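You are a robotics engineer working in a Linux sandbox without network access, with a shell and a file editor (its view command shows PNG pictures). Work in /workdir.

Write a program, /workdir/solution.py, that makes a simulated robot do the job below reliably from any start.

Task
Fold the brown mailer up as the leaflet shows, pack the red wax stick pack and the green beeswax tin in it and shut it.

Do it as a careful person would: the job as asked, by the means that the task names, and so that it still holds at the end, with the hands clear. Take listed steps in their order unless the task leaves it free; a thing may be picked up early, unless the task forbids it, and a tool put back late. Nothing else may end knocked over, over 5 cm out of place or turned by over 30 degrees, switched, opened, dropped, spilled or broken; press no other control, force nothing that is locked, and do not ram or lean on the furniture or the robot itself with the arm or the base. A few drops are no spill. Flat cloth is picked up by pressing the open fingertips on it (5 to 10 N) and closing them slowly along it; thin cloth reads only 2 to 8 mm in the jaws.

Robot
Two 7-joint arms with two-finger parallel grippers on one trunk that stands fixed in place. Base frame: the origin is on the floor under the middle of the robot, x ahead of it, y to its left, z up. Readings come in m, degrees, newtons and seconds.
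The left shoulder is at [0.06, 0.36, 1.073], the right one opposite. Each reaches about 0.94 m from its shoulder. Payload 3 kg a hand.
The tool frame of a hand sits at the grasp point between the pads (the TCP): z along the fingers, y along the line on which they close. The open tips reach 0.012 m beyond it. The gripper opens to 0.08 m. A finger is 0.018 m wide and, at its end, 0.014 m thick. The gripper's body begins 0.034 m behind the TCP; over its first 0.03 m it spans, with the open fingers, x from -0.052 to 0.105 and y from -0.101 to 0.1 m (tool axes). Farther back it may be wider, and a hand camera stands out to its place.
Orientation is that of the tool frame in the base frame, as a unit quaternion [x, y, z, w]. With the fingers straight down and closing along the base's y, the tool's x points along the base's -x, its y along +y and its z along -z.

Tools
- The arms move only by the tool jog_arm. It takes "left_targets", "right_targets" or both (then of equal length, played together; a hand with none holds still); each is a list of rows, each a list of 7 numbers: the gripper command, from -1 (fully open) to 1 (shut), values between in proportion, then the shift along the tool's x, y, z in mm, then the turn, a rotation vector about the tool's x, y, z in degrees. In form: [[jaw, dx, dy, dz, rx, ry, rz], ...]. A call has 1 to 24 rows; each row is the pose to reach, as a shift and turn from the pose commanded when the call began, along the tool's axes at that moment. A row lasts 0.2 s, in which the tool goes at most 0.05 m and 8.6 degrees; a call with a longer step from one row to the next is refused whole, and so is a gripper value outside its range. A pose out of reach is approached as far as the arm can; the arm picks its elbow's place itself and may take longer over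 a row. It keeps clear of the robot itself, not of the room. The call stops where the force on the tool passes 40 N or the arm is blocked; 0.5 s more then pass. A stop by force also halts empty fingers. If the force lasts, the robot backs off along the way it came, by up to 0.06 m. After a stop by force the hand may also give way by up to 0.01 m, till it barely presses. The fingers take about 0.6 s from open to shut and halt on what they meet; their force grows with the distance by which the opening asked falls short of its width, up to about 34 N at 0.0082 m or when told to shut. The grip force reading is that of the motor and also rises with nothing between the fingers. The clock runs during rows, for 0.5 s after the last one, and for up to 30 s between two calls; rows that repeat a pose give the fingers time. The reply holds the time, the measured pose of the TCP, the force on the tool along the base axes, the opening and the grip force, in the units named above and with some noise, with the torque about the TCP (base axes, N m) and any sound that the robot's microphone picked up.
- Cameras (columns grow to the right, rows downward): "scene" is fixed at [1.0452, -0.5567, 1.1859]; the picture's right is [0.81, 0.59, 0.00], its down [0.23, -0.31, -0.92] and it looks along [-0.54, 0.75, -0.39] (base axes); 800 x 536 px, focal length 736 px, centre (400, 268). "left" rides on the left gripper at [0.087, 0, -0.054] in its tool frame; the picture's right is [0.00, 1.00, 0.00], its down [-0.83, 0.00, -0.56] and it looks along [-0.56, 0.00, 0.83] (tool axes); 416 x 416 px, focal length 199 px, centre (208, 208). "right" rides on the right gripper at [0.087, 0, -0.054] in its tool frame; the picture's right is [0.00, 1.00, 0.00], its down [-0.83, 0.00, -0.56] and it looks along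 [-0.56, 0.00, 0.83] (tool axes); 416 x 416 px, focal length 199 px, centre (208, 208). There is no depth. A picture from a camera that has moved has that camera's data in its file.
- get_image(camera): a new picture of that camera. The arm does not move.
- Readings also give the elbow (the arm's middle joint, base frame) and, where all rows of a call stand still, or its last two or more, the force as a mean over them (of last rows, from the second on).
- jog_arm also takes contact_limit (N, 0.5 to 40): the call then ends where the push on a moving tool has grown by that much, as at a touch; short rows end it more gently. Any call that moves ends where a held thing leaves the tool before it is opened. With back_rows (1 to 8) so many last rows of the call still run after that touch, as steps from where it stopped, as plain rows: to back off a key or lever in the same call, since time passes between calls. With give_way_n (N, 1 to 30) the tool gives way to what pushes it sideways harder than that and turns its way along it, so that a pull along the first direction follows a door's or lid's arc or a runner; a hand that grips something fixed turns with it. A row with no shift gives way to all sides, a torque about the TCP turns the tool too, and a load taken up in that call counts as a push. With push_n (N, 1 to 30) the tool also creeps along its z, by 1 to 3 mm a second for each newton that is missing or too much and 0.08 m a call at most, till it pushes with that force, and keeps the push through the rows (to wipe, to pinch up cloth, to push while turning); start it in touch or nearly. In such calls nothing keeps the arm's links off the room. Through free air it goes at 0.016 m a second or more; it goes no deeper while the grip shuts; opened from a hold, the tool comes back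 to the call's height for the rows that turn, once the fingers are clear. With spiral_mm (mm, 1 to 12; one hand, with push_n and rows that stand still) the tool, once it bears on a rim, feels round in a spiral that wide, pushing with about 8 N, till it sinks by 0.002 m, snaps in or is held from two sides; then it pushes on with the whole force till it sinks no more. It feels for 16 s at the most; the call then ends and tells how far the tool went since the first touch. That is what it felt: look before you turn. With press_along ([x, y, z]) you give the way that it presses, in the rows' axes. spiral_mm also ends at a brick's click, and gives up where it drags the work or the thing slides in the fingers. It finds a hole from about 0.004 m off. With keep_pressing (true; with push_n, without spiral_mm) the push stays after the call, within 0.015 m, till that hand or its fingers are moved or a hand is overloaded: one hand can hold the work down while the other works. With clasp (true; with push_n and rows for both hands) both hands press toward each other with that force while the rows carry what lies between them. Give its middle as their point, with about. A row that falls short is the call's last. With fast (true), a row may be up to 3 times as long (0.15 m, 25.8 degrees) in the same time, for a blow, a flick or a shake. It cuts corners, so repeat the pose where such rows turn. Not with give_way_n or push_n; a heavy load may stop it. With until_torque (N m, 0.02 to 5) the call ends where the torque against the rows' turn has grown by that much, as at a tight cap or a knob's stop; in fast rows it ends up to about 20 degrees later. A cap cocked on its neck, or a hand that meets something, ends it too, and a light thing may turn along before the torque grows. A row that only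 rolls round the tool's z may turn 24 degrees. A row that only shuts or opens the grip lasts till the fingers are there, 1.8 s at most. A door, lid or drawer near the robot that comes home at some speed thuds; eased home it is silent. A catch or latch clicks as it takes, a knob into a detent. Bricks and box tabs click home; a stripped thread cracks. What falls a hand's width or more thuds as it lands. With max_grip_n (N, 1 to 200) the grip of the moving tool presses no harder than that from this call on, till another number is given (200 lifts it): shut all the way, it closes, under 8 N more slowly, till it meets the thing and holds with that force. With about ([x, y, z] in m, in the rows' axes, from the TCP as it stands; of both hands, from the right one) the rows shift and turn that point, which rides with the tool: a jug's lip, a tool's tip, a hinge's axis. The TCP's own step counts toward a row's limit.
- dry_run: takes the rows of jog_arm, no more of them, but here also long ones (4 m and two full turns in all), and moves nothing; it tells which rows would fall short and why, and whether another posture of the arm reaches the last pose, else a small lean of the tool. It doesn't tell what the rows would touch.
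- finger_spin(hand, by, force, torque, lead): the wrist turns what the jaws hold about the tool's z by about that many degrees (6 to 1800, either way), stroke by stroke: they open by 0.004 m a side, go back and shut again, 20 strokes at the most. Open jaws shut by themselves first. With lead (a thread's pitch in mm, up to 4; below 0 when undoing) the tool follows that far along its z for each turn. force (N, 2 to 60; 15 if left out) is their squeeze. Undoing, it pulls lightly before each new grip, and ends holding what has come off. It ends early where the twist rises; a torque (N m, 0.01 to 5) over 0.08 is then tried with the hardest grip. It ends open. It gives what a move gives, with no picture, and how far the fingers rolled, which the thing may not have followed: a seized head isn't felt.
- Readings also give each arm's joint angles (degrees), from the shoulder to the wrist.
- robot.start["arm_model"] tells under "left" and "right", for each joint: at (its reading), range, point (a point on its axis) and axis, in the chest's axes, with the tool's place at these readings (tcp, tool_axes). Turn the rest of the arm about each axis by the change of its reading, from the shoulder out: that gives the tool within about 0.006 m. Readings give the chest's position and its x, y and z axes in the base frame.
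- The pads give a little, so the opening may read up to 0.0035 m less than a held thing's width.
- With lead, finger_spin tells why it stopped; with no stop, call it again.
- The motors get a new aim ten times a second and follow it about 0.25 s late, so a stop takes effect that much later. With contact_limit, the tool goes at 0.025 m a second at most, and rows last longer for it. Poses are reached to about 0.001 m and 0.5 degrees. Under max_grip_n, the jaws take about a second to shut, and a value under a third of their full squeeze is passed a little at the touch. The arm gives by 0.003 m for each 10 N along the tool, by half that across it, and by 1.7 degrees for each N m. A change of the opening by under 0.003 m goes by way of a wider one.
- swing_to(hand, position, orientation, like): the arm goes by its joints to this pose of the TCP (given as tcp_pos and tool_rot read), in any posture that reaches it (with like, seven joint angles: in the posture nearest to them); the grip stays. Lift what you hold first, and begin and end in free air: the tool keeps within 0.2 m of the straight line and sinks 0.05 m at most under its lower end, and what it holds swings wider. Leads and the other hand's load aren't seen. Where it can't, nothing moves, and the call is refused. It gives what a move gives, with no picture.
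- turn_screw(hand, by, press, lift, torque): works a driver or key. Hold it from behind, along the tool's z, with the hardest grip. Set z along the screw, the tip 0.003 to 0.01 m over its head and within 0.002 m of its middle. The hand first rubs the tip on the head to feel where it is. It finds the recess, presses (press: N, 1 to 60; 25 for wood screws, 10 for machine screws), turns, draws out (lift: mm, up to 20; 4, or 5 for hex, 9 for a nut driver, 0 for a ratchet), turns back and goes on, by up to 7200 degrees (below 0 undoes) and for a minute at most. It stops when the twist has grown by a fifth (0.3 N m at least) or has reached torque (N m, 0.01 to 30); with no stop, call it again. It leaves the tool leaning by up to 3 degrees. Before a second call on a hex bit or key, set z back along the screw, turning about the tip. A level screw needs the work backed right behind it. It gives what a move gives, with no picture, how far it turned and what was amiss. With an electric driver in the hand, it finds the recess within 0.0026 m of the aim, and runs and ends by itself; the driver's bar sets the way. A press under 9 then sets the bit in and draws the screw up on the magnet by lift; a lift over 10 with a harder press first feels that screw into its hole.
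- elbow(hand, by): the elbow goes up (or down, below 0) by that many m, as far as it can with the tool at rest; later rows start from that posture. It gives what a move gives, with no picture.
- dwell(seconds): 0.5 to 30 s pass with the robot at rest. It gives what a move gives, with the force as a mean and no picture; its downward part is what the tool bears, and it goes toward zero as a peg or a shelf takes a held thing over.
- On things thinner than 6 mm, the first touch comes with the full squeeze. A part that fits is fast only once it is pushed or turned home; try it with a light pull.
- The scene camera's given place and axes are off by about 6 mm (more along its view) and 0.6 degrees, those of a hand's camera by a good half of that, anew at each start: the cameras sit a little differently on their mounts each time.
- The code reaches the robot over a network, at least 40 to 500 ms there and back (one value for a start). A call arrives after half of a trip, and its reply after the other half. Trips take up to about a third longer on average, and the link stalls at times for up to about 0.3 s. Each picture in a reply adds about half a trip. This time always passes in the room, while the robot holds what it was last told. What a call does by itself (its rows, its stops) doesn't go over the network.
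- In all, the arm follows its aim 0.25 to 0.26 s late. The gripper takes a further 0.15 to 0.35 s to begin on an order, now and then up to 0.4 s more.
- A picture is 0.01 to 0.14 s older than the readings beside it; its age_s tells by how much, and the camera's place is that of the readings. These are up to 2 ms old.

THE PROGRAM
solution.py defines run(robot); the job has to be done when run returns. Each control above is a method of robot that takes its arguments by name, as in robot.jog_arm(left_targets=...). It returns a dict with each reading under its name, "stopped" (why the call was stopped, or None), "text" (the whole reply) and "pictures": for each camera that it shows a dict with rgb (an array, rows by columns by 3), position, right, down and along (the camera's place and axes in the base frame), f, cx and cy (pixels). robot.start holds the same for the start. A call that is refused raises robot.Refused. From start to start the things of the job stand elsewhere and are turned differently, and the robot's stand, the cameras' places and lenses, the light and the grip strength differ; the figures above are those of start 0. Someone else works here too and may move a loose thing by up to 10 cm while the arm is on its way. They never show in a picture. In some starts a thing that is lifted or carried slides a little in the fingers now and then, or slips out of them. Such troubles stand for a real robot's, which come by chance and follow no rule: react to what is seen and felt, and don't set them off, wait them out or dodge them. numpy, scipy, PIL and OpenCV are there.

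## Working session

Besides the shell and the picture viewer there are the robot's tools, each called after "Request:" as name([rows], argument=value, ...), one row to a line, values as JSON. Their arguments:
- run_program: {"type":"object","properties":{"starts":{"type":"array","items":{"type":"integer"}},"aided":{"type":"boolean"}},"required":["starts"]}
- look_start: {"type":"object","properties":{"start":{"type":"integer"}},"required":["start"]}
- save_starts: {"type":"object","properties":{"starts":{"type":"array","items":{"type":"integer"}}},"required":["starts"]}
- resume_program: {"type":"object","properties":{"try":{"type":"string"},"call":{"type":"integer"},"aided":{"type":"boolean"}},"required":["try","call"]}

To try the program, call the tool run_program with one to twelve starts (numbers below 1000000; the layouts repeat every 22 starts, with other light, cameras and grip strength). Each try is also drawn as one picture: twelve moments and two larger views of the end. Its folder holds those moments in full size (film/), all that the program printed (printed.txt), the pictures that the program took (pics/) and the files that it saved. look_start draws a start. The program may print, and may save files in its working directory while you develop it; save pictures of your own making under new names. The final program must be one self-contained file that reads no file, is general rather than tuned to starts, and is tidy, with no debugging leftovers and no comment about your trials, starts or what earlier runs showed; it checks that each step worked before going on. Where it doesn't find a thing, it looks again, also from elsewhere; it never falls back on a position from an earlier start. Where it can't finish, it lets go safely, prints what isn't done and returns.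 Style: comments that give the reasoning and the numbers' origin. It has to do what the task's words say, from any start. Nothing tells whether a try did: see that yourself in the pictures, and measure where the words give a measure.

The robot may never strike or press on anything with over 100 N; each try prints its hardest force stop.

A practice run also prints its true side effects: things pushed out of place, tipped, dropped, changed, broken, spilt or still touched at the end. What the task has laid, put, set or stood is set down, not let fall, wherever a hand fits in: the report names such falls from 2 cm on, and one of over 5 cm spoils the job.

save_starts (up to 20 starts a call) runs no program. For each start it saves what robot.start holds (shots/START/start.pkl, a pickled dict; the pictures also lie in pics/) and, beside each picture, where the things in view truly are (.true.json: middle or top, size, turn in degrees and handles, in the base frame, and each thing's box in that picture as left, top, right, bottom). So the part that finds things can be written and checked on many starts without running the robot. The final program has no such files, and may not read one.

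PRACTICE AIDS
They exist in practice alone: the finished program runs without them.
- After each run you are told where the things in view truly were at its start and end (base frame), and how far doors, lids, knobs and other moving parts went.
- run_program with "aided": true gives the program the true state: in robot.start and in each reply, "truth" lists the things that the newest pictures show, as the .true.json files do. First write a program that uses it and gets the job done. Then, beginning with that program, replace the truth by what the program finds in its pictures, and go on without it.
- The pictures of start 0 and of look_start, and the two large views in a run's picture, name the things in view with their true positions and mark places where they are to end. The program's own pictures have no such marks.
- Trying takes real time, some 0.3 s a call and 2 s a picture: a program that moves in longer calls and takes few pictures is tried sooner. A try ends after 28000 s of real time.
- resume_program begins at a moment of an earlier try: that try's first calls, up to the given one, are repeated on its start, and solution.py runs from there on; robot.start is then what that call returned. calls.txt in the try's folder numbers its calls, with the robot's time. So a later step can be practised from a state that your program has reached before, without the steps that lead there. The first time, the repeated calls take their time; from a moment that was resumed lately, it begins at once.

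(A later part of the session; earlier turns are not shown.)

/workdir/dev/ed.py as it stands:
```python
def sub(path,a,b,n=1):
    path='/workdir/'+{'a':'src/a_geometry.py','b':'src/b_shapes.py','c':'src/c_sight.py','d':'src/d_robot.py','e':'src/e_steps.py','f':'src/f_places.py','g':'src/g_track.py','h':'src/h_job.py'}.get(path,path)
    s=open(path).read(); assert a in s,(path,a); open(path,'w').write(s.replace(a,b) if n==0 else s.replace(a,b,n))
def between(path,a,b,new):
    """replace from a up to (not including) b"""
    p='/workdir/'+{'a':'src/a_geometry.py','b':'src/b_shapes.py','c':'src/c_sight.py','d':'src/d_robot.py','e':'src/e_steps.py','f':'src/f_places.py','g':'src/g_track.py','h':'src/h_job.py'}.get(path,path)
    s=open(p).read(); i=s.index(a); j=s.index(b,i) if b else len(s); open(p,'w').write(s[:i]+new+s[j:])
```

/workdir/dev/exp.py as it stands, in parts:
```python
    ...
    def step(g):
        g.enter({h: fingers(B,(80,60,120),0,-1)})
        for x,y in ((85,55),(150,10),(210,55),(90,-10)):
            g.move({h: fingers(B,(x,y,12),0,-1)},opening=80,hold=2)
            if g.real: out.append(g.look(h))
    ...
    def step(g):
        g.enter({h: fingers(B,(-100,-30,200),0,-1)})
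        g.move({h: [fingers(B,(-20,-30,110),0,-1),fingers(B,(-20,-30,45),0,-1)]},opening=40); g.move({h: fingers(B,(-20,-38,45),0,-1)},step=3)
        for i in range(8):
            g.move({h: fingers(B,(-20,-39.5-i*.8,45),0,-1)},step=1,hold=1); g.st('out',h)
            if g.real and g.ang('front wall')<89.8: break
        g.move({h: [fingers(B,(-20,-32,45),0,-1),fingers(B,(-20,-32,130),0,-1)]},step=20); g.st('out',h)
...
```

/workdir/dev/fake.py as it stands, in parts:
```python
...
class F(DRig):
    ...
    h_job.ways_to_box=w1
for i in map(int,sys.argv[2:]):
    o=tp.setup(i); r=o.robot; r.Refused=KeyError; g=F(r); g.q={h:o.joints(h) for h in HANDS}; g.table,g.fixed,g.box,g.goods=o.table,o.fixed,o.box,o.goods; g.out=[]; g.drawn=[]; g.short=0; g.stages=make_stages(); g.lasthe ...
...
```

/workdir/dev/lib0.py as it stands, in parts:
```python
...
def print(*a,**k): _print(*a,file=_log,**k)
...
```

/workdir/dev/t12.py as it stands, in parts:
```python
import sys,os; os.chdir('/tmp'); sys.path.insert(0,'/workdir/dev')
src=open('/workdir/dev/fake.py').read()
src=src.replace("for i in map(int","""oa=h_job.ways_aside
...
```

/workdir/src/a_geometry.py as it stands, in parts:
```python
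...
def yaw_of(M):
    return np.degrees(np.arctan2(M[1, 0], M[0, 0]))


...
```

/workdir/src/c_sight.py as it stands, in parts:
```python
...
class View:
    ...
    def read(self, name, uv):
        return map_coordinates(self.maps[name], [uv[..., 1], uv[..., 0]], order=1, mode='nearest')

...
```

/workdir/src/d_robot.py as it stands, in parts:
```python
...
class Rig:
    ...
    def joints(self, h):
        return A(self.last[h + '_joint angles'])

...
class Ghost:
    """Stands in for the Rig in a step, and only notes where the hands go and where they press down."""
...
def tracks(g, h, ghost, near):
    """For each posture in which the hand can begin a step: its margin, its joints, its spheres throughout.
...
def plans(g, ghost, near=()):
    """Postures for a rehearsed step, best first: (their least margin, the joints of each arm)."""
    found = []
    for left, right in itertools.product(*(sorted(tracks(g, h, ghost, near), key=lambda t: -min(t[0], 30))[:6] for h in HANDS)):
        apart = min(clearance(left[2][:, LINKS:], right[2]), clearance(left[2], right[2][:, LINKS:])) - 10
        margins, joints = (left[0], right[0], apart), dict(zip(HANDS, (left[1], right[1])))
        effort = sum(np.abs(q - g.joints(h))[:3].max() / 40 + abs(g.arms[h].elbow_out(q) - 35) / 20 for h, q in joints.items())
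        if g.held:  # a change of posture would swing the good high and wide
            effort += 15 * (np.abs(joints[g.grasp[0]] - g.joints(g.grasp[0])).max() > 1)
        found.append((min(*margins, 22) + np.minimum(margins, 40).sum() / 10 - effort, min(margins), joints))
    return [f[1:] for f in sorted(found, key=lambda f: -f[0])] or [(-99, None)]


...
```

```bash
cd /workdir/dev; cat > /tmp/pl.py <<'E'
import sys
sys.argv=['x','q']+sys.argv[1:]
src=open('/workdir/dev/fake.py').read()
hook='''
b0=F.begin; j0=F.jog
def b1(s,step,M,margin,way):
    s.on=step.__name__=='fetch'; b0(s,step,M,margin,way)
    if s.on:
        h=way[1]; s.hh=h; print(way[1:3],way[4:],margin,'now',s.q[h].round()); gh=Ghost(s,step,M,*way)
        for t in tracks(s,h,gh,()): print('    ',round(t[0]),t[1].round())
        print([p[h].round().tolist() for p in s.postures])
def j1(s,rows,**k):
    j0(s,rows,**k)
    if getattr(s,'on',0) and s.hh in rows: print('   jog',s.q[s.hh].round(),round(s.short),s.cmd[s.hh][:3,3].round(),round(yaw_of(s.cmd[s.hh])))
F.begin=b1; F.jog=j1
'''
exec(src.replace("for i in map(int,sys.argv[2:]):",hook+"for i in map(int,sys.argv[2:]):"))
E
export OMP_NUM_THREADS=1; python3 /tmp/pl.py 2 20 | cut -c1-260
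```

```text
('left', 180) (array([-195.,  -35.]), array([-195.,  -35.]), 16) 17.18138497554325 now [ 80.  29. -43. 116.  28.  45.  35.]
     33 [ 79.  15. -62. 145.  27.  31.  42.]
     7 [-44.  12.  55. 145. -21.  29.  77.]
[[79.0, 15.0, -62.0, 145.0, 27.0, 31.0, 42.0]]
   jog [ 85.  22. -49. 115.  21.  52.  40.] 0 [524. -12. 950.] -165
   jog [ 129.  -15. -118.  145.  -27.   31.   81.] 0 [504. 251. 856.] -132
   jog [ 145.  -27. -139.  141.  -47.   25.   95.] 0 [504. 251. 780.] -132
   jog [ 147.  -29. -141.  140.  -49.   24.   97.] 0 [504. 251. 768.] -132
   jog [ 151.  -33. -146.  139.  -54.   22.  100.] 0 [504. 251. 746.] -132
   jog [ 151.  -33. -146.  139.  -54.   22.  100.] 0 [504. 251. 746.] -132
   jog [ 161.  -36. -121.  121.  -43.   52.   82.] 7 [501.  25. 867.] -165
   jog [ 164.  -62. -111.   96.  -62.   79.   91.] 83 [536. -61. 862.] -165
('right', 225) (array([202.,  22.]), array([195., -35.]), 16) 22.39002513267209 now [-116.   60.  123.  154.  -48.   76.  -13.]
     50 [-48.  50.  63. 111. -55.  56.  -7.]
     50 [-47.  48.  61. 111. -52.  55.  -8.]
     50 [-53.  60.  71. 110. -65.  65.  -2.]
     50 [-35.  36.  46. 113. -36.  46. -17.]
     35 [-57.  73.  80. 109. -76.  75.   1.]
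     50 [-13.  28.  22. 114. -16.  40. -30.]
     11 [-58.  86.  88. 108. -87.  86.   2.]
     34 [ 133.  -48. -119.  111.  -52.   55.   -8.]
     50 [ 127.  -60. -109.  110.  -65.   65.   -2.]
     7 [ 145.  -36. -134.  113.  -36.   46.  -17.]
     35 [ 123.  -73. -100.  109.  -76.   75.    1.]
     11 [122. -86. -92. 108. -87.  86.   2.]
[[-47.0, 48.0, 61.0, 111.0, -52.0, 55.0, -8.0], [-48.0, 50.0, 63.0, 111.0, -55.0, 56.0, -7.0], [-47.0, 48.0, 61.0, 111.0, -52.0, 55.0, -8.0], [-48.0, 50.0, 63.0, 111.0, -55.0, 56.0, -7.0], [-35.0, 36.0, 46.0, 113.0, -36.0, 46.0, -17.0], [-53.0, 60.0, 71.0, 110
   jog [-47.  47.  60. 111. -52.  54.  -8.] 83 [ 662. -275.  856.] -132
   jog [-42.  54.  53. 109. -58.  49.  -5.] 83 [ 662. -275.  780.] -132
   jog [-41.  55.  51. 109. -59.  48.  -5.] 83 [ 662. -275.  768.] -132
   jog [-39.  57.  49. 107. -61.  47.  -4.] 83 [ 662. -275.  746.] -132
   jog [-39.  57.  49. 107. -61.  47.  -4.] 83 [ 662. -275.  746.] -132
   jog [-35.  35.  62. 125. -45.  47.  42.] 83 [ 550. -114.  868.] -165
2 1 1 stfr29 seas38 g(47,13,476,24) drbyfr22* stba27 raba22 crba30 drbyfr22* crfr25 foea23 foea22 foea14 foea10 sqwa34 rosi15 rosi30 drbysi17* fe17 lain14 SW77z573 SW77z204 fe22 lain14 fowi14 fowi14 shli50 short 83 13s
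('right', 180) (array([195., -35.]), array([195., -35.]), 16) 11.542520759540086 now [ 143.  -51. -113.  121.  -61.   55.   86.]
     12 [ 115.  -44. -110.  128.  -57.   51.   84.]
     16 [-65.  43.  70. 128. -56.  51.  84.]
     10 [-70.  57.  77. 127. -68.  62.  90.]
     30 [-55.  30.  58. 130. -40.  41.  75.]
     8 [-72.  71.  83. 126. -78.  74.  93.]
     37 [-29.  18.  33. 132. -18.  34.  60.]
     10 [-73.  85.  89. 126. -87.  86.  94.]
     11 [ 115.  -43. -110.  128.  -56.   51.   84.]
     10 [ 110.  -57. -103.  127.  -68.   62.   90.]
     -3 [ 125.  -30. -122.  130.  -40.   41.   75.]
     8 [108. -71. -97. 126. -78.  74.  93.]
     10 [107. -85. -91. 126. -87.  86.  94.]
[[115.0, -44.0, -110.0, 128.0, -57.0, 51.0, 84.0], [115.0, -43.0, -110.0, 128.0, -56.0, 51.0, 84.0], [-29.0, 18.0, 33.0, 132.0, -18.0, 34.0, 60.0], [-55.0, 30.0, 58.0, 130.0, -40.0, 41.0, 75.0], [-65.0, 43.0, 70.0, 128.0, -56.0, 51.0, 84.0], [-73.0, 85.0, 89.0
   jog [ 137.  -46. -104.  121.  -54.   60.   82.] 0 [ 556. -101.  910.] 160
   jog [ 116.  -42. -111.  128.  -55.   49.   83.] 0 [ 583. -316.  856.] 138
   jog [ 125.  -48. -123.  126.  -64.   44.   88.] 0 [ 583. -316.  780.] 138
   jog [ 126.  -49. -125.  125.  -65.   43.   89.] 0 [ 583. -316.  768.] 138
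   jog [ 128.  -51. -128.  124.  -68.   42.   90.] 0 [ 583. -316.  746.] 138
   jog [ 128.  -51. -128.  124.  -68.   42.   90.] 0 [ 583. -316.  746.] 138
   jog [ 143.  -49. -111.  121.  -58.   49.   85.] 0 [563. -76. 865.] 160
   jog [ 157.  -56. -116.  106.  -59.   50.   86.] 0 [602.   7. 862.] 160
('right', 90) (array([195., -35.]), array([195., -35.]), 16) 11.956033124703959 now [ -7.  39.  43. 108. -31.  38.  71.]
     4 [-57.  -9.  71. 159.  20.  25.  -3.]
     14 [-89.  40.  89. 154. -63.  46.  54.]
     16 [-89.  55.  89. 153. -73.  59.  60.]
     10 [-90.  25.  92. 156. -48.  35.  45.]
     18 [-89.  70.  89. 152. -81.  72.  62.]
     5 [-99.  10. 104. 159. -23.  26.  28.]
     11 [-89.  85.  90. 152. -88.  86.  64.]
     14 [ 91. -40. -91. 154. -63.  46.  54.]
     16 [ 91. -55. -91. 153. -73.  59.  60.]
     1 [ 90. -25. -88. 156. -48.  35.  45.]
     18 [ 91. -70. -91. 152. -81.  72.  62.]
     11 [ 91. -85. -90. 152. -88.  86.  64.]
[[-89.0, 40.0, 89.0, 154.0, -63.0, 46.0, 54.0], [-89.0, 55.0, 89.0, 153.0, -73.0, 59.0, 60.0], [-89.0, 70.0, 89.0, 152.0, -81.0, 72.0, 62.0], [91.0, -40.0, -91.0, 154.0, -63.0, 46.0, 54.0], [91.0, -55.0, -91.0, 153.0, -73.0, 59.0, 60.0], [91.0, -70.0, -91.0, 1
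   jog [-15.  28.  53. 104. -20.  52.  65.] 0 [ 611.    4. 1007.] 160
   jog [-89.  37.  89. 154. -61.  44.  53.] 0 [ 437. -293.  856.] 179
   jog [-68.  37.  64. 151. -74.  34.  62.] 0 [ 437. -293.  780.] 179
   jog [-66.  38.  61. 150. -77.  34.  64.] 0 [ 437. -293.  768.] 179
   jog [-62.  42.  56. 148. -82.  34.  67.] 0 [ 437. -293.  746.] 179
   jog [-62.  42.  56. 148. -82.  34.  67.] 0 [ 437. -293.  746.] 179
   jog [-25.  48.  63. 110. -53.  57.  83.] 0 [583. -44. 868.] 160
20 1 1 seas22 r(45,15,420,122) stfr29 seas18 g(15,14,64,32) drbyfr22* stba20 raba27 crba42 drbyfr22* crfr43 foea19 foea12 foea22 foea22 sqwa50 rosi30 rosi27 fe12 lain12 SW41z542 SW41z564 SW82z204 fe12 lain12 fowi14 fowi14 shli50 short 0 11s
```

```bash
cd /workdir/dev; python3 - <<'E'
from ed import *
sub('d','''            effort += 15 * (np.abs(joints[g.grasp[0]] - g.joints(g.grasp[0])).max() > 1)
''','''            change = np.abs(joints[g.grasp[0]] - g.joints(g.grasp[0])).max()
            effort += 10 * (change > 1) + change / 10
''')
E
./F 2 20 3 13; ./S ""; cat S; head -30 ../solution.py; python3 lint.py
```

```text
20 r(45,15,420,122) seas18 g(15,14,64,32)** foea19 foea12 fe12 lain9 SW18z204 fe12 lain12 SW13z210 fowi14 fowi14  11s
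2 g(47,13,476,24)** foea14 foea10 rosi15 drbysi17* fe17 lain14 SW67z574 SW67z204 lain14 fowi14 fowi14 short 83 12s
3 r(22,16,46,29) g(77,18,25,38)** foea18 foea15* fe13 lain14 lain14 fowi14 fowi14  8s
13 seas17 r(46,15,192,33) g(21,21,360,80)*** foea17 foea11 foea19 fe11 lain14 fe16 lain14 fowi14 fowi14  12s
#!/bin/bash
cat > /workdir/solution.py <<EOF
import sys, os
os.environ['OMP_NUM_THREADS']=os.environ['OPENBLAS_NUM_THREADS']='1'
sys.path.insert(0,'/workdir/dev')
import main
def run(robot):
    main.main(robot, $1)
EOF
import sys, os
os.environ['OMP_NUM_THREADS']=os.environ['OPENBLAS_NUM_THREADS']='1'
sys.path.insert(0,'/workdir/dev')
import main
def run(robot):
    main.main(robot, )
unused run
unused global run
g. attrs never set: set()
longest line 68
```

Request:
run_program(starts=[2026,2035,2037,2041,2042,2044,2027,2031,2039,2029,2034,2022], aided=true)

```text
start 2026: the program ran to its end; ended at 920 s after 556 calls; force stops 1, the hardest at 40 N; side effects: none; picture: runs/096_start2026/film.png
truly, at the start (base frame, m): brown mailer middle [0.564, -0.042, 0.741], turned -26.0 degrees; red wax stick pack middle [0.509, 0.257, 0.748], turned 48.0 degrees; brown mailer inside top [0.565, -0.038, 0.743], turned -26.0 degrees; green beeswax tin middle [0.392, 0.158, 0.749], turned 3.0 degrees; mailer leaflet middle [0.753, 0.262, 0.887], turned -43.0 degrees; brown mailer left lid wing middle [0.546, 0.148, 0.741], turned to 0.0 degrees (shut 90.0, open 0.0); brown mailer tuck flap middle [0.668, 0.173, 0.741], turned to -0.0 degrees (shut 90.0, open 0.0); brown mailer lid middle [0.635, 0.104, 0.741], turned to -0.0 degrees (shut 90.0, open 0.0); brown mailer left back ear middle [0.502, 0.078, 0.741], turned to 0.0 degrees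 (shut 90.0, open 0.0); brown mailer right front ear middle [0.625, -0.161, 0.741], turned to -0.0 degrees (shut 90.0, open 0.0); brown mailer back wall middle [0.6, 0.032, 0.741], turned to -0.0 degrees (shut 90.0, open 0.0); brown mailer right wall top middle [0.701, -0.109, 0.741], turned to -0.0 degrees (shut 90.0, open 0.0); brown mailer right inner wall middle [0.731, -0.123, 0.741], turned to -0.0 degrees (shut 90.0, open 0.0); brown mailer left wall top middle [0.426, 0.025, 0.741], turned to -0.0 degrees (shut 90.0, open 0.0); brown mailer left inner wall middle [0.397, 0.04, 0.741], turned to -0.0 degrees (shut 90.0, open 0.0); brown mailer right outer wall middle [0.671, -0.094, 0.741], turned to -0.0 degrees (shut 90.0, open 0.0)
truly, at the end (base frame, m): brown mailer middle [0.545, 0.003, 0.741], turned -75.0 degrees; brown mailer left wall top middle [0.523, 0.085, 0.802], turned to 93.6 degrees (shut 90.0, open 0.0); brown mailer left outer wall middle [0.522, 0.088, 0.772], turned to 89.6 degrees (shut 90.0, open 0.0); brown mailer right wall top middle [0.567, -0.08, 0.802], turned to 91.2 degrees (shut 90.0, open 0.0); brown mailer left inner wall middle [0.524, 0.081, 0.772], turned to 85.7 degrees (shut 90.0, open 0.0); mailer leaflet middle [0.753, 0.262, 0.887], turned -43.0 degrees; brown mailer right outer wall middle [0.568, -0.083, 0.772], turned to 89.5 degrees (shut 90.0, open 0.0); brown mailer right inner wall middle [0.566, -0.076, 0.773], turned to 88.1 degrees (shut 90.0, open 0.0); brown mailer right lid wing middle [0.566, -0.068, 0.778], turned to 100.5 degrees (shut 90.0, open 0.0); brown mailer front wall middle [0.495, -0.011, 0.772], turned to 89.4 degrees (shut 90.0, open 0.0); brown mailer lid middle [0.546, 0.003, 0.8],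 turned to 91.6 degrees (shut 90.0, open 0.0)
truly, parts that move: brown mailer left lid wing turns from 90 (shut) to 0 (open) degrees: 0 at the start, 0 to 172 on the way, 100.6 at the end; brown mailer tuck flap turns from 90 (shut) to 0 (open) degrees: -0 at the start, -0 to 115.6 on the way, 88 at the end; brown mailer lid turns from 90 (shut) to 0 (open) degrees: -0 at the start, -2.6 to 91.6 on the way, 91.6 at the end; brown mailer left back ear turns from 90 (shut) to 0 (open) degrees: 0 at the start, -35.9 to 155.7 on the way, 89.4 at the end; brown mailer right front ear turns from 90 (shut) to 0 (open) degrees: -0 at the start, -27.7 to 160.1 on the way, 89.4 at the end; brown mailer back wall turns from 90 (shut) to 0 (open) degrees: -0 at the start, -0.1 to 150.3 on the way, 91 at the end; brown mailer right wall top turns from 90 (shut) to 0 (open) degrees: -0 at the start, -0.9 to 94.6 on the way, 91.2 at the end; brown mailer right inner wall turns from 90 (shut) to 0 (open) degrees: -0 at the start, -0 to 138.2 on the way, 88.1 at the end

start 2035: the program ran to its end; ended at 1122 s after 576 calls; force stops 0; side effects: none; picture: runs/096_start2035/film.png
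truly, at the start (base frame, m): brown mailer middle [0.447, -0.115, 0.741], turned -70.0 degrees; red wax stick pack middle [0.667, 0.137, 0.748], turned -8.0 degrees; brown mailer inside top [0.451, -0.114, 0.743], turned -70.0 degrees; green beeswax tin middle [0.547, 0.131, 0.749], turned 98.0 degrees; brown mailer right inner wall middle [0.51, -0.29, 0.741], turned to -0.0 degrees (shut 90.0, open 0.0); brown mailer right wall top middle [0.499, -0.259, 0.741], turned to -0.0 degrees (shut 90.0, open 0.0); brown mailer right outer wall middle [0.488, -0.227, 0.741], turned to -0.0 degrees (shut 90.0, open 0.0); brown mailer right back ear middle [0.56, -0.189, 0.741], turned to 0.0 degrees (shut 90.0, open 0.0); thin shelf board middle [0.645, -0.451, 0.789], turned 0.0 degrees; brown mailer right front ear middle [0.408, -0.243, 0.741], turned to -0.0 degrees (shut 90.0, open 0.0); brown mailer right lid wing middle [0.634, -0.154, 0.741], turned to 0.0 degrees (shut 90.0, open 0.0); brown mailer left lid wing middle [0.567, 0.033, 0.741], turned to 0.0 degrees (shut 90.0, open 0.0); thin shelf board middle [0.645, -0.493, 0.789], turned 0.0 degrees; brown mailer back wall middle [0.525, -0.087, 0.741], turned to -0.0 degrees (shut 90.0, open 0.0); brown mailer left back ear middle [0.487, 0.013, 0.741], turned to 0.0 degrees (shut 90.0, open 0.0); mailer leaflet middle [0.816, -0.099, 0.887], turned -93.0 degrees
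truly, at the end (base frame, m): brown mailer middle [0.535, 0.03, 0.741], turned -96.0 degrees; brown mailer left wall top middle [0.543, 0.115, 0.802], turned to 92.8 degrees (shut 90.0, open 0.0); thin shelf board middle [0.645, -0.451, 0.789], turned 0.0 degrees; brown mailer left outer wall middle [0.544, 0.118, 0.772], turned to 89.6 degrees (shut 90.0, open 0.0); thin shelf board middle [0.645, -0.493, 0.789], turned 0.0 degrees; brown mailer left inner wall middle [0.543, 0.111, 0.773], turned to 86.5 degrees (shut 90.0, open 0.0); brown mailer right wall top middle [0.526, -0.055, 0.802], turned to 90.6 degrees (shut 90.0, open 0.0); thin shelf board middle [0.645, -0.535, 0.789], turned 0.0 degrees; brown mailer right outer wall middle [0.525, -0.058, 0.772], turned to 89.5 degrees (shut 90.0, open 0.0); brown mailer front wall middle [0.483, 0.036, 0.772], turned to 89.2 degrees (shut 90.0, open 0.0); brown mailer lid middle [0.535, 0.03, 0.8], turned to 91.4 degrees (shut 90.0, open 0.0)
truly, parts that move: brown mailer right inner wall turns from 90 (shut) to 0 (open) degrees: -0 at the start, -0 to 136.1 on the way, 88.7 at the end; brown mailer right wall top turns from 90 (shut) to 0 (open) degrees: -0 at the start, -0.9 to 94 on the way, 90.6 at the end; brown mailer right outer wall turns from 90 (shut) to 0 (open) degrees: -0 at the start, -0.1 to 90.5 on the way, 89.5 at the end; brown mailer right back ear turns from 90 (shut) to 0 (open) degrees: 0 at the start, -34 to 157.6 on the way, 89.4 at the end; brown mailer right front ear turns from 90 (shut) to 0 (open) degrees: -0 at the start, -28.9 to 161.6 on the way, 89.4 at the end; brown mailer right lid wing turns from 90 (shut) to 0 (open) degrees: 0 at the start, 0 to 172 on the way, 99.9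 at the end; brown mailer left lid wing turns from 90 (shut) to 0 (open) degrees: 0 at the start, 0 to 172 on the way, 100.9 at the end; brown mailer back wall turns from 90 (shut) to 0 (open) degrees: -0 at the start, -0.1 to 149.9 on the way, 91.2 at the end
Trouble: stopped in row 11 (left hand): the held thing left the tool; the commanded pose is now the measured one

start 2037: the program ran to its end; ended at 1137 s after 653 calls; force stops 0; side effects: none; picture: runs/096_start2037/film.png
truly, at the start (base frame, m): brown mailer middle [0.432, -0.143, 0.741], turned -73.0 degrees; red wax stick pack middle [0.65, 0.161, 0.748], turned 15.0 degrees; brown mailer inside top [0.436, -0.142, 0.743], turned -73.0 degrees; green beeswax tin middle [0.517, 0.136, 0.749], turned -4.0 degrees; brown mailer right lid wing middle [0.616, -0.191, 0.741], turned to 0.0 degrees (shut 90.0, open 0.0); brown mailer right back ear middle [0.54, -0.223, 0.741], turned to 0.0 degrees (shut 90.0, open 0.0); mailer leaflet middle [0.815, -0.137, 0.887], turned -89.0 degrees; brown mailer right wall top middle [0.477, -0.29, 0.741], turned to -0.0 degrees (shut 90.0, open 0.0); brown mailer right outer wall middle [0.467, -0.257, 0.741], turned to -0.0 degrees (shut 90.0, open 0.0); brown mailer right inner wall middle [0.486, -0.321, 0.741], turned to -0.0 degrees (shut 90.0, open 0.0); thin shelf board middle [0.645, -0.451, 0.789], turned 0.0 degrees; brown mailer lid middle [0.587, -0.096, 0.741], turned to -0.0 degrees (shut 90.0, open 0.0); brown mailer back wall middle [0.511, -0.119, 0.741], turned to -0.0 degrees (shut 90.0, open 0.0); brown mailer tuck flap middle [0.661, -0.074, 0.741], turned to -0.0 degrees (shut 90.0, open 0.0); thin shelf board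 middle [0.645, -0.493, 0.789], turned 0.0 degrees; brown mailer right front ear middle [0.386, -0.27, 0.741], turned to -0.0 degrees (shut 90.0, open 0.0)
truly, at the end (base frame, m): brown mailer middle [0.568, 0.044, 0.741], turned -111.0 degrees; thin shelf board middle [0.645, -0.451, 0.789], turned 0.0 degrees; thin shelf board middle [0.645, -0.493, 0.789], turned 0.0 degrees; brown mailer left wall top middle [0.598, 0.124, 0.802], turned to 91.4 degrees (shut 90.0, open 0.0); brown mailer left outer wall middle [0.6, 0.127, 0.772], turned to 89.5 degrees (shut 90.0, open 0.0); thin shelf board middle [0.645, -0.535, 0.789], turned 0.0 degrees; brown mailer left inner wall middle [0.597, 0.121, 0.773], turned to 87.9 degrees (shut 90.0, open 0.0); brown mailer front wall middle [0.52, 0.063, 0.772], turned to 89.8 degrees (shut 90.0, open 0.0); brown mailer right wall top middle [0.538, -0.035, 0.802], turned to 90.9 degrees (shut 90.0, open 0.0); scalloped partition middle [0.645, -0.577, 0.789], turned 90.0 degrees; brown mailer lid middle [0.569, 0.044, 0.8], turned to 92.0 degrees (shut 90.0, open 0.0); brown mailer right outer wall middle [0.537, -0.039, 0.772], turned to 89.5 degrees (shut 90.0, open 0.0)
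truly, parts that move: brown mailer right lid wing turns from 90 (shut) to 0 (open) degrees: 0 at the start, 0 to 172 on the way, 100.8 at the end; brown mailer right back ear turns from 90 (shut) to 0 (open) degrees: 0 at the start, -39.7 to 157.6 on the way, 89.4 at the end; brown mailer right wall top turns from 90 (shut) to 0 (open) degrees: -0 at the start, -0.9 to 94.1 on the way, 90.9 at the end; brown mailer right outer wall turns from 90 (shut) to 0 (open) degrees: -0 at the start, -0.2 to 90.5 on the way, 89.5 at the end; brown mailer right inner wall turns from 90 (shut) to 0 (open) degrees: -0 at the start, -0 to 138.1 on the way, 88.5 at the end; brown mailer lid turns from 90 (shut) to 0 (open) degrees: -0 at the start, -2.6 to 92 on the way, 92 at the end; brown mailer back wall turns from 90 (shut) to 0 (open) degrees: -0 at the start, -0.1 to 151.2 on the way, 90.7 at the end; brown mailer tuck flap turns from 90 (shut) to 0 (open) degrees: -0 at the start, -0 to 115.6 on the way, 87.6 at the end

start 2041: the program ran to its end; ended at 1126 s after 621 calls; force stops 1, the hardest at 40 N; side effects: none; picture: runs/096_start2041/film.png
truly, at the start (base frame, m): brown mailer middle [0.672, -0.209, 0.741], turned -32.0 degrees; red wax stick pack middle [0.632, 0.177, 0.748], turned -138.0 degrees; brown mailer inside top [0.675, -0.206, 0.743], turned -32.0 degrees; green beeswax tin middle [0.497, 0.034, 0.749], turned -9.0 degrees; mailer leaflet middle [0.88, 0.133, 0.887], turned -47.0 degrees; brown mailer left front ear middle [0.539, -0.22, 0.741], turned to -0.0 degrees (shut 90.0, open 0.0); brown mailer front wall middle [0.629, -0.278, 0.741], turned to 0.0 degrees (shut 90.0, open 0.0); brown mailer left wall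 top middle [0.543, -0.128, 0.741], turned to -0.0 degrees (shut 90.0, open 0.0); brown mailer left outer wall middle [0.572, -0.146, 0.741], turned to -0.0 degrees (shut 90.0, open 0.0); brown mailer left inner wall middle [0.515, -0.11, 0.741], turned to -0.0 degrees (shut 90.0, open 0.0); brown mailer left lid wing middle [0.674, -0.019, 0.741], turned to 0.0 degrees (shut 90.0, open 0.0); brown mailer right front ear middle [0.721, -0.334, 0.741], turned to -0.0 degrees (shut 90.0, open 0.0); brown mailer tuck flap middle [0.799, -0.006, 0.741], turned to -0.0 degrees (shut 90.0, open 0.0); brown mailer left back ear middle [0.624, -0.084, 0.741], turned to 0.0 degrees (shut 90.0, open 0.0); brown mailer back wall middle [0.716, -0.139, 0.741], turned to -0.0 degrees (shut 90.0, open 0.0); brown mailer lid middle [0.759, -0.071, 0.741], turned to -0.0 degrees (shut 90.0, open 0.0)
truly, at the end (base frame, m): brown mailer middle [0.584, -0.057, 0.741], turned -70.0 degrees; brown mailer right wall top middle [0.613, -0.137, 0.802], turned to 91.4 degrees (shut 90.0, open 0.0); brown mailer right outer wall middle [0.614, -0.14, 0.772], turned to 89.5 degrees (shut 90.0, open 0.0); brown mailer right lid wing middle [0.61, -0.125, 0.778], turned to 100.2 degrees (shut 90.0, open 0.0); brown mailer front wall middle [0.535, -0.074, 0.772], turned to 89.5 degrees (shut 90.0, open 0.0); brown mailer lid middle [0.584, -0.056, 0.8], turned to 91.7 degrees (shut 90.0, open 0.0); brown mailer left wall top middle [0.554, 0.023, 0.803], turned to 89.5 degrees (shut 90.0, open 0.0); brown mailer left outer wall middle [0.553, 0.027, 0.772], turned to 89.5 degrees (shut 90.0, open 0.0); brown mailer left inner wall middle [0.556, 0.02, 0.773], turned to 89.9 degrees (shut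 90.0, open 0.0)
truly, parts that move: brown mailer left front ear turns from 90 (shut) to 0 (open) degrees: -0 at the start, -30 to 164.1 on the way, 89.4 at the end; brown mailer front wall turns from 90 (shut) to 0 (open) degrees: 0 at the start, 0 to 149.2 on the way, 89.5 at the end; brown mailer left wall top turns from 90 (shut) to 0 (open) degrees: -0 at the start, -0.8 to 90.6 on the way, 89.5 at the end; brown mailer left outer wall turns from 90 (shut) to 0 (open) degrees: -0 at the start, -0.1 to 90.5 on the way, 89.5 at the end; brown mailer left inner wall turns from 90 (shut) to 0 (open) degrees: -0 at the start, -0 to 137.4 on the way, 89.9 at the end; brown mailer left lid wing turns from 90 (shut) to 0 (open) degrees: 0 at the start, 0 to 171.8 on the way, 100.6 at the end; brown mailer right front ear turns from 90 (shut) to 0 (open) degrees: -0 at the start, -30 to 161.9 on the way, 89.4 at the end; brown mailer tuck flap turns from 90 (shut) to 0 (open) degrees: -0 at the start, -0 to 115.6 on the way, 87.8 at the end
Trouble: the mailer is out of reach

start 2042: the program ran to its end; ended at 923 s after 548 calls; force stops 0; side effects: none; picture: runs/096_start2042/film.png
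truly, at the start (base frame, m): brown mailer middle [0.667, -0.106, 0.741], turned -8.0 degrees; red wax stick pack middle [0.629, 0.25, 0.748], turned 172.0 degrees; brown mailer inside top [0.667, -0.102, 0.743], turned -8.0 degrees; green beeswax tin middle [0.475, 0.108, 0.749], turned -131.0 degrees; brown mailer front wall middle [0.656, -0.187, 0.741], turned to 0.0 degrees (shut 90.0, open 0.0); brown mailer left front ear middle [0.549, -0.171, 0.741], turned to -0.0 degrees (shut 90.0, open 0.0); brown mailer right front ear middle [0.762, -0.2, 0.741], turned to -0.0 degrees (shut 90.0, open 0.0); mailer leaflet middle [0.849, 0.242, 0.887], turned -46.0 degrees; brown mailer tuck flap middle [0.699, 0.131, 0.741], turned to -0.0 degrees (shut 90.0, open 0.0); brown mailer left lid wing middle [0.59, 0.069, 0.741], turned to 0.0 degrees (shut 90.0, open 0.0); brown mailer left outer wall middle [0.549, -0.09, 0.741], turned to -0.0 degrees (shut 90.0, open 0.0); brown mailer left wall top middle [0.515, -0.085, 0.741], turned to -0.0 degrees (shut 90.0, open 0.0); brown mailer lid middle [0.689, 0.055, 0.741], turned to -0.0 degrees (shut 90.0, open 0.0); brown mailer left inner wall middle [0.483, -0.081, 0.741], turned to -0.0 degrees (shut 90.0, open 0.0); brown mailer right outer wall middle [0.785, -0.122, 0.741], turned to -0.0 degrees (shut 90.0, open 0.0); brown mailer left back ear middle [0.571, -0.011, 0.741], turned to 0.0 degrees (shut 90.0, open 0.0)
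truly, at the end (base frame, m): brown mailer middle [0.598, -0.011, 0.741], turned -69.0 degrees; brown mailer left wall top middle [0.568, 0.068, 0.803], turned to 84.2 degrees (shut 90.0, open 0.0); brown mailer right wall top middle [0.629, -0.091, 0.802], turned to 92.3 degrees (shut 90.0, open 0.0); brown mailer left outer wall middle [0.567, 0.071, 0.772], turned to 89.6 degrees (shut 90.0, open 0.0); brown mailer left inner wall middle [0.569, 0.065, 0.774], turned to 95.1 degrees (shut 90.0, open 0.0); brown mailer right outer wall middle [0.63, -0.094, 0.772], turned to 89.6 degrees (shut 90.0, open 0.0); brown mailer right inner wall middle [0.627, -0.087, 0.773], turned to 87.0 degrees (shut 90.0, open 0.0); brown mailer front wall middle [0.55, -0.03, 0.772], turned to 89.2 degrees (shut 90.0, open 0.0); brown mailer lid middle [0.599, -0.011, 0.8], turned to 91.4 degrees (shut 90.0, open 0.0)
truly, parts that move: brown mailer front wall turns from 90 (shut) to 0 (open) degrees: 0 at the start, 0 to 150.2 on the way, 89.2 at the end; brown mailer left front ear turns from 90 (shut) to 0 (open) degrees: -0 at the start, -34.4 to 165 on the way, 89.4 at the end; brown mailer right front ear turns from 90 (shut) to 0 (open) degrees: -0 at the start, -34.4 to 162.5 on the way, 89.6 at the end; brown mailer tuck flap turns from 90 (shut) to 0 (open) degrees: -0 at the start, -0 to 115.6 on the way, 88.2 at the end; brown mailer left lid wing turns from 90 (shut) to 0 (open) degrees: 0 at the start, 0 to 172 on the way, 99 at the end; brown mailer left outer wall turns from 90 (shut) to 0 (open) degrees: -0 at the start, -0.1 to 90.5 on the way, 89.6 at the end; brown mailer left wall top turns from 90 (shut) to 0 (open) degrees: -0 at the start, -0.9 to 87.8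 on the way, 84.2 at the end; brown mailer lid turns from 90 (shut) to 0 (open) degrees: -0 at the start, -2.6 to 91.4 on the way, 91.4 at the end

start 2044: the program ran to its end; ended at 1031 s after 616 calls; force stops 0; side effects: none; picture: runs/096_start2044/film.png
truly, at the start (base frame, m): brown mailer middle [0.598, -0.069, 0.741], turned -128.0 degrees; red wax stick pack middle [0.85, -0.018, 0.748], turned -42.0 degrees; brown mailer inside top [0.601, -0.071, 0.743], turned -128.0 degrees; green beeswax tin middle [0.64, 0.174, 0.749], turned 89.0 degrees; brown mailer right inner wall middle [0.484, -0.215, 0.741], turned to -0.0 degrees (shut 90.0, open 0.0); brown mailer right wall top middle [0.504, -0.189, 0.741], turned to -0.0 degrees (shut 90.0, open 0.0); brown mailer right outer wall middle [0.525, -0.163, 0.741], turned to -0.0 degrees (shut 90.0, open 0.0); brown mailer right front ear middle [0.468, -0.104, 0.741], turned to -0.0 degrees (shut 90.0, open 0.0); brown mailer right back ear middle [0.596, -0.203, 0.741], turned to 0.0 degrees (shut 90.0, open 0.0); brown mailer right lid wing middle [0.666, -0.247, 0.741], turned to 0.0 degrees (shut 90.0, open 0.0); brown mailer front wall middle [0.533, -0.019, 0.741], turned to 0.0 degrees (shut 90.0, open 0.0); brown mailer back wall middle [0.663, -0.119, 0.741], turned to -0.0 degrees (shut 90.0, open 0.0); thin shelf board middle [0.42, -0.492, 0.789], turned -45.0 degrees; mailer leaflet middle [0.765, -0.382, 0.887], turned -134.0 degrees; brown mailer lid middle [0.726, -0.168, 0.741], turned to -0.0 degrees (shut 90.0, open 0.0); thin shelf board middle [0.39, -0.522, 0.789], turned -45.0 degrees
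truly, at the end (base frame, m): thin shelf board middle [0.42, -0.492, 0.789], turned -45.0 degrees; thin shelf board middle [0.39, -0.522, 0.789], turned -45.0 degrees; thin shelf board middle [0.361, -0.552, 0.789], turned -45.0 degrees; scalloped partition middle [0.331, -0.581, 0.789], turned 45.0 degrees; brown mailer right wall top middle [0.576, -0.106, 0.803], turned to 86.9 degrees (shut 90.0, open 0.0); scalloped partition middle [0.301, -0.611, 0.789], turned -135.0 degrees; brown mailer right outer wall middle [0.575, -0.109, 0.772], turned to 89.6 degrees (shut 90.0, open 0.0); brown mailer right inner wall middle [0.578, -0.103, 0.773], turned to 92.4 degrees (shut 90.0, open 0.0); mailer leaflet middle [0.765, -0.382, 0.887], turned -134.0 degrees; brown mailer left wall top middle [0.635, 0.054, 0.803], turned to 88.9 degrees (shut 90.0, open 0.0); brown mailer lid middle [0.606, -0.027, 0.8], turned to 91.8 degrees (shut 90.0, open 0.0); brown mailer left outer wall middle [0.636, 0.057, 0.772], turned to 89.5 degrees (shut 90.0, open 0.0); brown mailer front wall middle [0.557, -0.008, 0.772], turned to 89.6 degrees (shut 90.0, open 0.0); brown mailer left inner wall middle [0.634, 0.05, 0.773], turned to 90.4 degrees (shut 90.0, open 0.0)
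truly, parts that move: brown mailer right inner wall turns from 90 (shut) to 0 (open) degrees: -0 at the start, -0 to 136.3 on the way, 92.4 at the end; brown mailer right wall top turns from 90 (shut) to 0 (open) degrees: -0 at the start, -1 to 91.6 on the way, 86.9 at the end; brown mailer right outer wall turns from 90 (shut) to 0 (open) degrees: -0 at the start, -0.2 to 90.5 on the way, 89.6 at the end; brown mailer right front ear turns from 90 (shut) to 0 (open) degrees: -0 at the start, -38.9 to 163.1 on the way, 89.4 at the end; brown mailer right back ear turns from 90 (shut) to 0 (open) degrees: 0 at the start, -34.5 to 158.7 on the way, 89.4 at the end; brown mailer right lid wing turns from 90 (shut) to 0 (open) degrees: 0 at the start, 0 to 172 on the way, 99.9 at the end; brown mailer front wall turns from 90 (shut) to 0 (open) degrees: 0 at the start, 0 to 151.3 on the way, 89.6 at the end; brown mailer back wall turns from 90 (shut) to 0 (open) degrees: -0 at the start, -0.1 to 150 on the way, 90.9 at the end
Trouble: the mailer is out of reach
Trouble: the beeswax tin is not where it was

start 2027: the program ran to its end; ended at 1069 s after 615 calls; force stops 0; side effects: none; picture: runs/096_start2027/film.png
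truly, at the start (base frame, m): brown mailer middle [0.553, 0.045, 0.741], turned -53.0 degrees; red wax stick pack middle [0.411, 0.261, 0.748], turned 68.0 degrees; brown mailer inside top [0.556, 0.048, 0.743], turned -53.0 degrees; green beeswax tin middle [0.356, 0.145, 0.749], turned 139.0 degrees; brown mailer front wall middle [0.487, -0.003, 0.741], turned to 0.0 degrees (shut 90.0, open 0.0); brown mailer right front ear middle [0.552, -0.089, 0.741], turned to -0.0 degrees (shut 90.0, open 0.0); brown mailer right outer wall middle [0.624, -0.05, 0.741], turned to -0.0 degrees (shut 90.0, open 0.0); brown mailer left front ear middle [0.424, 0.084, 0.741], turned to -0.0 degrees (shut 90.0, open 0.0); brown mailer right wall top middle [0.644, -0.078, 0.741], turned to -0.0 degrees (shut 90.0, open 0.0); brown mailer right inner wall middle [0.664, -0.104, 0.741], turned to -0.0 degrees (shut 90.0, open 0.0); brown mailer left inner wall middle [0.442, 0.195, 0.741], turned to -0.0 degrees (shut 90.0, open 0.0); brown mailer left outer wall middle [0.482, 0.141, 0.741], turned to -0.0 degrees (shut 90.0, open 0.0); brown mailer left wall top middle [0.462, 0.168, 0.741], turned to -0.0 degrees (shut 90.0, open 0.0); brown mailer back wall middle [0.619, 0.094, 0.741], turned to -0.0 degrees (shut 90.0, open 0.0); brown mailer right back ear middle [0.682, 0.007, 0.741], turned to 0.0 degrees (shut 90.0, open 0.0); brown mailer left back ear middle [0.554, 0.18, 0.741], turned to 0.0 degrees (shut 90.0, open 0.0)
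truly, at the end (base frame, m): brown mailer middle [0.59, 0.033, 0.741], turned -89.0 degrees; brown mailer left wall top middle [0.589, 0.118, 0.803], turned to 89.5 degrees (shut 90.0, open 0.0); brown mailer left outer wall middle [0.589, 0.121, 0.772], turned to 89.5 degrees (shut 90.0, open 0.0); brown mailer left inner wall middle [0.589, 0.114, 0.773], turned to 89.8 degrees (shut 90.0, open 0.0); brown mailer right wall top middle [0.591, -0.052, 0.802], turned to 90.9 degrees (shut 90.0, open 0.0); brown mailer front wall middle [0.538, 0.032, 0.772], turned to 89.5 degrees (shut 90.0, open 0.0); brown mailer lid middle [0.591, 0.033, 0.8], turned to 91.7 degrees (shut 90.0, open 0.0); brown mailer right outer wall middle [0.592, -0.056, 0.772], turned to 89.5 degrees (shut 90.0, open 0.0); brown mailer right inner wall middle [0.591, -0.048, 0.773], turned to 88.5 degrees (shut 90.0, open 0.0); brown mailer right lid wing middle [0.593, -0.04, 0.778], turned to 100.8 degrees (shut 90.0, open 0.0)
truly, parts that move: brown mailer front wall turns from 90 (shut) to 0 (open) degrees: 0 at the start, -0.1 to 149.2 on the way, 89.5 at the end; brown mailer right front ear turns from 90 (shut) to 0 (open) degrees: -0 at the start, -30.3 to 164.3 on the way, 89.4 at the end; brown mailer right outer wall turns from 90 (shut) to 0 (open) degrees: -0 at the start, -1.2 to 90.5 on the way, 89.5 at the end; brown mailer left front ear turns from 90 (shut) to 0 (open) degrees: -0 at the start, -30.3 to 163.4 on the way, 89.4 at the end; brown mailer right wall top turns from 90 (shut) to 0 (open) degrees: -0 at the start, -0.9 to 94.1 on the way, 90.9 at the end; brown mailer right inner wall turns from 90 (shut) to 0 (open) degrees: -0 at the start, -0 to 137.6 on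 the way, 88.5 at the end; brown mailer left inner wall turns from 90 (shut) to 0 (open) degrees: -0 at the start, -0 to 138.3 on the way, 89.8 at the end; brown mailer left outer wall turns from 90 (shut) to 0 (open) degrees: -0 at the start, -0.1 to 90.5 on the way, 89.5 at the end
Trouble: stopped in row 9 (left hand): the held thing left the tool; the commanded pose is now the measured one

start 2031: the program ran to its end; ended at 997 s after 586 calls; force stops 0; side effects: none; picture: runs/096_start2031/film.png
truly, at the start (base frame, m): brown mailer middle [0.561, -0.073, 0.741], turned -60.0 degrees; red wax stick pack middle [0.399, 0.184, 0.748], turned -32.0 degrees; brown mailer inside top [0.565, -0.071, 0.743], turned -60.0 degrees; green beeswax tin middle [0.325, 0.091, 0.749], turned 64.0 degrees; mailer leaflet middle [0.732, 0.271, 0.887], turned -41.0 degrees; brown mailer front wall middle [0.491, -0.114, 0.741], turned to 0.0 degrees (shut 90.0, open 0.0); brown mailer right front ear middle [0.546, -0.206, 0.741], turned to -0.0 degrees (shut 90.0, open 0.0); brown mailer right outer wall middle [0.621, -0.176, 0.741], turned to -0.0 degrees (shut 90.0, open 0.0); brown mailer right wall top middle [0.638, -0.205, 0.741], turned to -0.0 degrees (shut 90.0, open 0.0); brown mailer right inner wall middle [0.655, -0.233, 0.741], turned to -0.0 degrees (shut 90.0, open 0.0); brown mailer left front ear middle [0.438, -0.02, 0.741], turned to -0.0 degrees (shut 90.0, open 0.0); brown mailer left lid wing middle [0.652, 0.095, 0.741], turned to 0.0 degrees (shut 90.0, open 0.0); brown mailer back wall middle [0.632, -0.031, 0.741], turned to -0.0 degrees (shut 90.0, open 0.0); brown mailer right back ear middle [0.685, -0.125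, 0.741], turned to 0.0 degrees (shut 90.0, open 0.0); brown mailer left inner wall middle [0.468, 0.088, 0.741], turned to -0.0 degrees (shut 90.0, open 0.0); brown mailer left outer wall middle [0.501, 0.03, 0.741], turned to -0.0 degrees (shut 90.0, open 0.0)
truly, at the end (base frame, m): brown mailer middle [0.561, -0.088, 0.741], turned -81.0 degrees; brown mailer right wall top middle [0.575, -0.172, 0.803], turned to 83.2 degrees (shut 90.0, open 0.0); brown mailer right outer wall middle [0.575, -0.176, 0.772], turned to 89.6 degrees (shut 90.0, open 0.0); brown mailer right inner wall middle [0.574, -0.169, 0.774], turned to 96.1 degrees (shut 90.0, open 0.0); brown mailer front wall middle [0.51, -0.097, 0.772], turned to 89.4 degrees (shut 90.0, open 0.0); brown mailer lid middle [0.562, -0.088, 0.8], turned to 91.6 degrees (shut 90.0, open 0.0); mailer leaflet middle [0.732, 0.271, 0.887], turned -41.0 degrees; brown mailer back wall middle [0.611, -0.08, 0.772], turned to 91.0 degrees (shut 90.0, open 0.0); brown mailer left wall top middle [0.547, -0.004, 0.802], turned to 93.5 degrees (shut 90.0, open 0.0); brown mailer left inner wall middle [0.548, -0.008, 0.772], turned to 85.8 degrees (shut 90.0, open 0.0); brown mailer left outer wall middle [0.547, -0.001, 0.772], turned to 89.6 degrees (shut 90.0, open 0.0)
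truly, parts that move: brown mailer front wall turns from 90 (shut) to 0 (open) degrees: 0 at the start, 0 to 148.8 on the way, 89.4 at the end; brown mailer right front ear turns from 90 (shut) to 0 (open) degrees: -0 at the start, -28.7 to 161.6 on the way, 89.4 at the end; brown mailer right outer wall turns from 90 (shut) to 0 (open) degrees: -0 at the start, -0.3 to 90.5 on the way, 89.6 at the end; brown mailer right wall top turns from 90 (shut) to 0 (open) degrees: -0 at the start, -1 to 86.6 on the way, 83.2 at the end; brown mailer right inner wall turns from 90 (shut) to 0 (open) degrees: -0 at the start, -0 to 137.1 on the way, 96.1 at the end; brown mailer left front ear turns from 90 (shut) to 0 (open) degrees: -0 at the start, -28.7 to 161.8 on the way, 89.4 at the end; brown mailer left lid wing turns from 90 (shut) to 0 (open) degrees: 0 at the start, 0 to 172 on the way, 100.7 at the end; brown mailer back wall turns from 90 (shut) to 0 (open) degrees: -0 at the start, -0.1 to 148.5 on the way, 91 at the end

start 2039: the program ran to its end; ended at 958 s after 602 calls; force stops 1, the hardest at 40 N; side effects: none; picture: runs/096_start2039/film.png
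truly, at the start (base frame, m): brown mailer middle [0.466, -0.142, 0.741], turned -126.0 degrees; red wax stick pack middle [0.536, 0.146, 0.748], turned -35.0 degrees; brown mailer inside top [0.469, -0.145, 0.743], turned -126.0 degrees; green beeswax tin middle [0.384, 0.114, 0.749], turned -52.0 degrees; brown mailer right lid wing middle [0.539, -0.318, 0.741], turned to 0.0 degrees (shut 90.0, open 0.0); brown mailer lid middle [0.597, -0.238, 0.741], turned to -0.0 degrees (shut 90.0, open 0.0); brown mailer back wall middle [0.532, -0.191, 0.741], turned to -0.0 degrees (shut 90.0, open 0.0); brown mailer right back ear middle [0.468, -0.276, 0.741], turned to 0.0 degrees (shut 90.0, open 0.0); brown mailer tuck flap middle [0.659, -0.283, 0.741], turned to -0.0 degrees (shut 90.0, open 0.0); brown mailer right outer wall middle [0.396, -0.238, 0.741], turned to -0.0 degrees (shut 90.0, open 0.0); thin shelf board middle [0.645, -0.451, 0.789], turned 0.0 degrees; brown mailer left lid wing middle [0.656, -0.158, 0.741], turned to 0.0 degrees (shut 90.0, open 0.0); brown mailer right wall top middle [0.376, -0.266, 0.741], turned to -0.0 degrees (shut 90.0, open 0.0); brown mailer left back ear middle [0.594, -0.103, 0.741], turned to 0.0 degrees (shut 90.0, open 0.0); brown mailer left inner wall middle [0.575, 0.008, 0.741], turned to -0.0 degrees (shut 90.0, open 0.0); brown mailer right inner wall middle [0.356, -0.292, 0.741], turned to -0.0 degrees (shut 90.0, open 0.0)
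truly, at the end (base frame, m): thin shelf board middle [0.645, -0.451, 0.789], turned 0.0 degrees; brown mailer left wall top middle [0.567, 0.116, 0.802], turned to 92.3 degrees (shut 90.0, open 0.0); thin shelf board middle [0.645, -0.493, 0.789], turned 0.0 degrees; brown mailer left outer wall middle [0.568, 0.12, 0.772], turned to 89.6 degrees (shut 90.0, open 0.0); thin shelf board middle [0.645, -0.535, 0.789], turned 0.0 degrees; brown mailer right wall top middle [0.553, -0.053, 0.802], turned to 92.0 degrees (shut 90.0, open 0.0); brown mailer right outer wall middle [0.553, -0.057, 0.772], turned to 89.6 degrees (shut 90.0, open 0.0); brown mailer front wall middle [0.508, 0.036, 0.772], turned to 89.2 degrees (shut 90.0, open 0.0); brown mailer right inner wall middle [0.553, -0.05, 0.773], turned to 87.3 degrees (shut 90.0, open 0.0); brown mailer lid middle [0.56, 0.031, 0.8], turned to 91.4 degrees (shut 90.0, open 0.0)
truly, parts that move: brown mailer right lid wing turns from 90 (shut) to 0 (open) degrees: 0 at the start, 0 to 172 on the way, 100.4 at the end; brown mailer lid turns from 90 (shut) to 0 (open) degrees: -0 at the start, -2.8 to 91.4 on the way, 91.4 at the end; brown mailer back wall turns from 90 (shut) to 0 (open) degrees: -0 at the start, -0.1 to 151.3 on the way, 91.2 at the end; brown mailer right back ear turns from 90 (shut) to 0 (open) degrees: 0 at the start, -40 to 158.9 on the way, 89.4 at the end; brown mailer tuck flap turns from 90 (shut) to 0 (open) degrees: -0 at the start, -0 to 115.6 on the way, 88.2 at the end; brown mailer right outer wall turns from 90 (shut) to 0 (open) degrees: -0 at the start, -0.1 to 90.5 on the way, 89.6 at the end; brown mailer left lid wing turns from 90 (shut) to 0 (open) degrees: 0 at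 the start, 0 to 171.9 on the way, 100.4 at the end; brown mailer right wall top turns from 90 (shut) to 0 (open) degrees: -0 at the start, -1 to 94.1 on the way, 92 at the end

start 2029: the program ran to its end; ended at 1097 s after 608 calls; force stops 0; side effects: none; picture: runs/096_start2029/film.png
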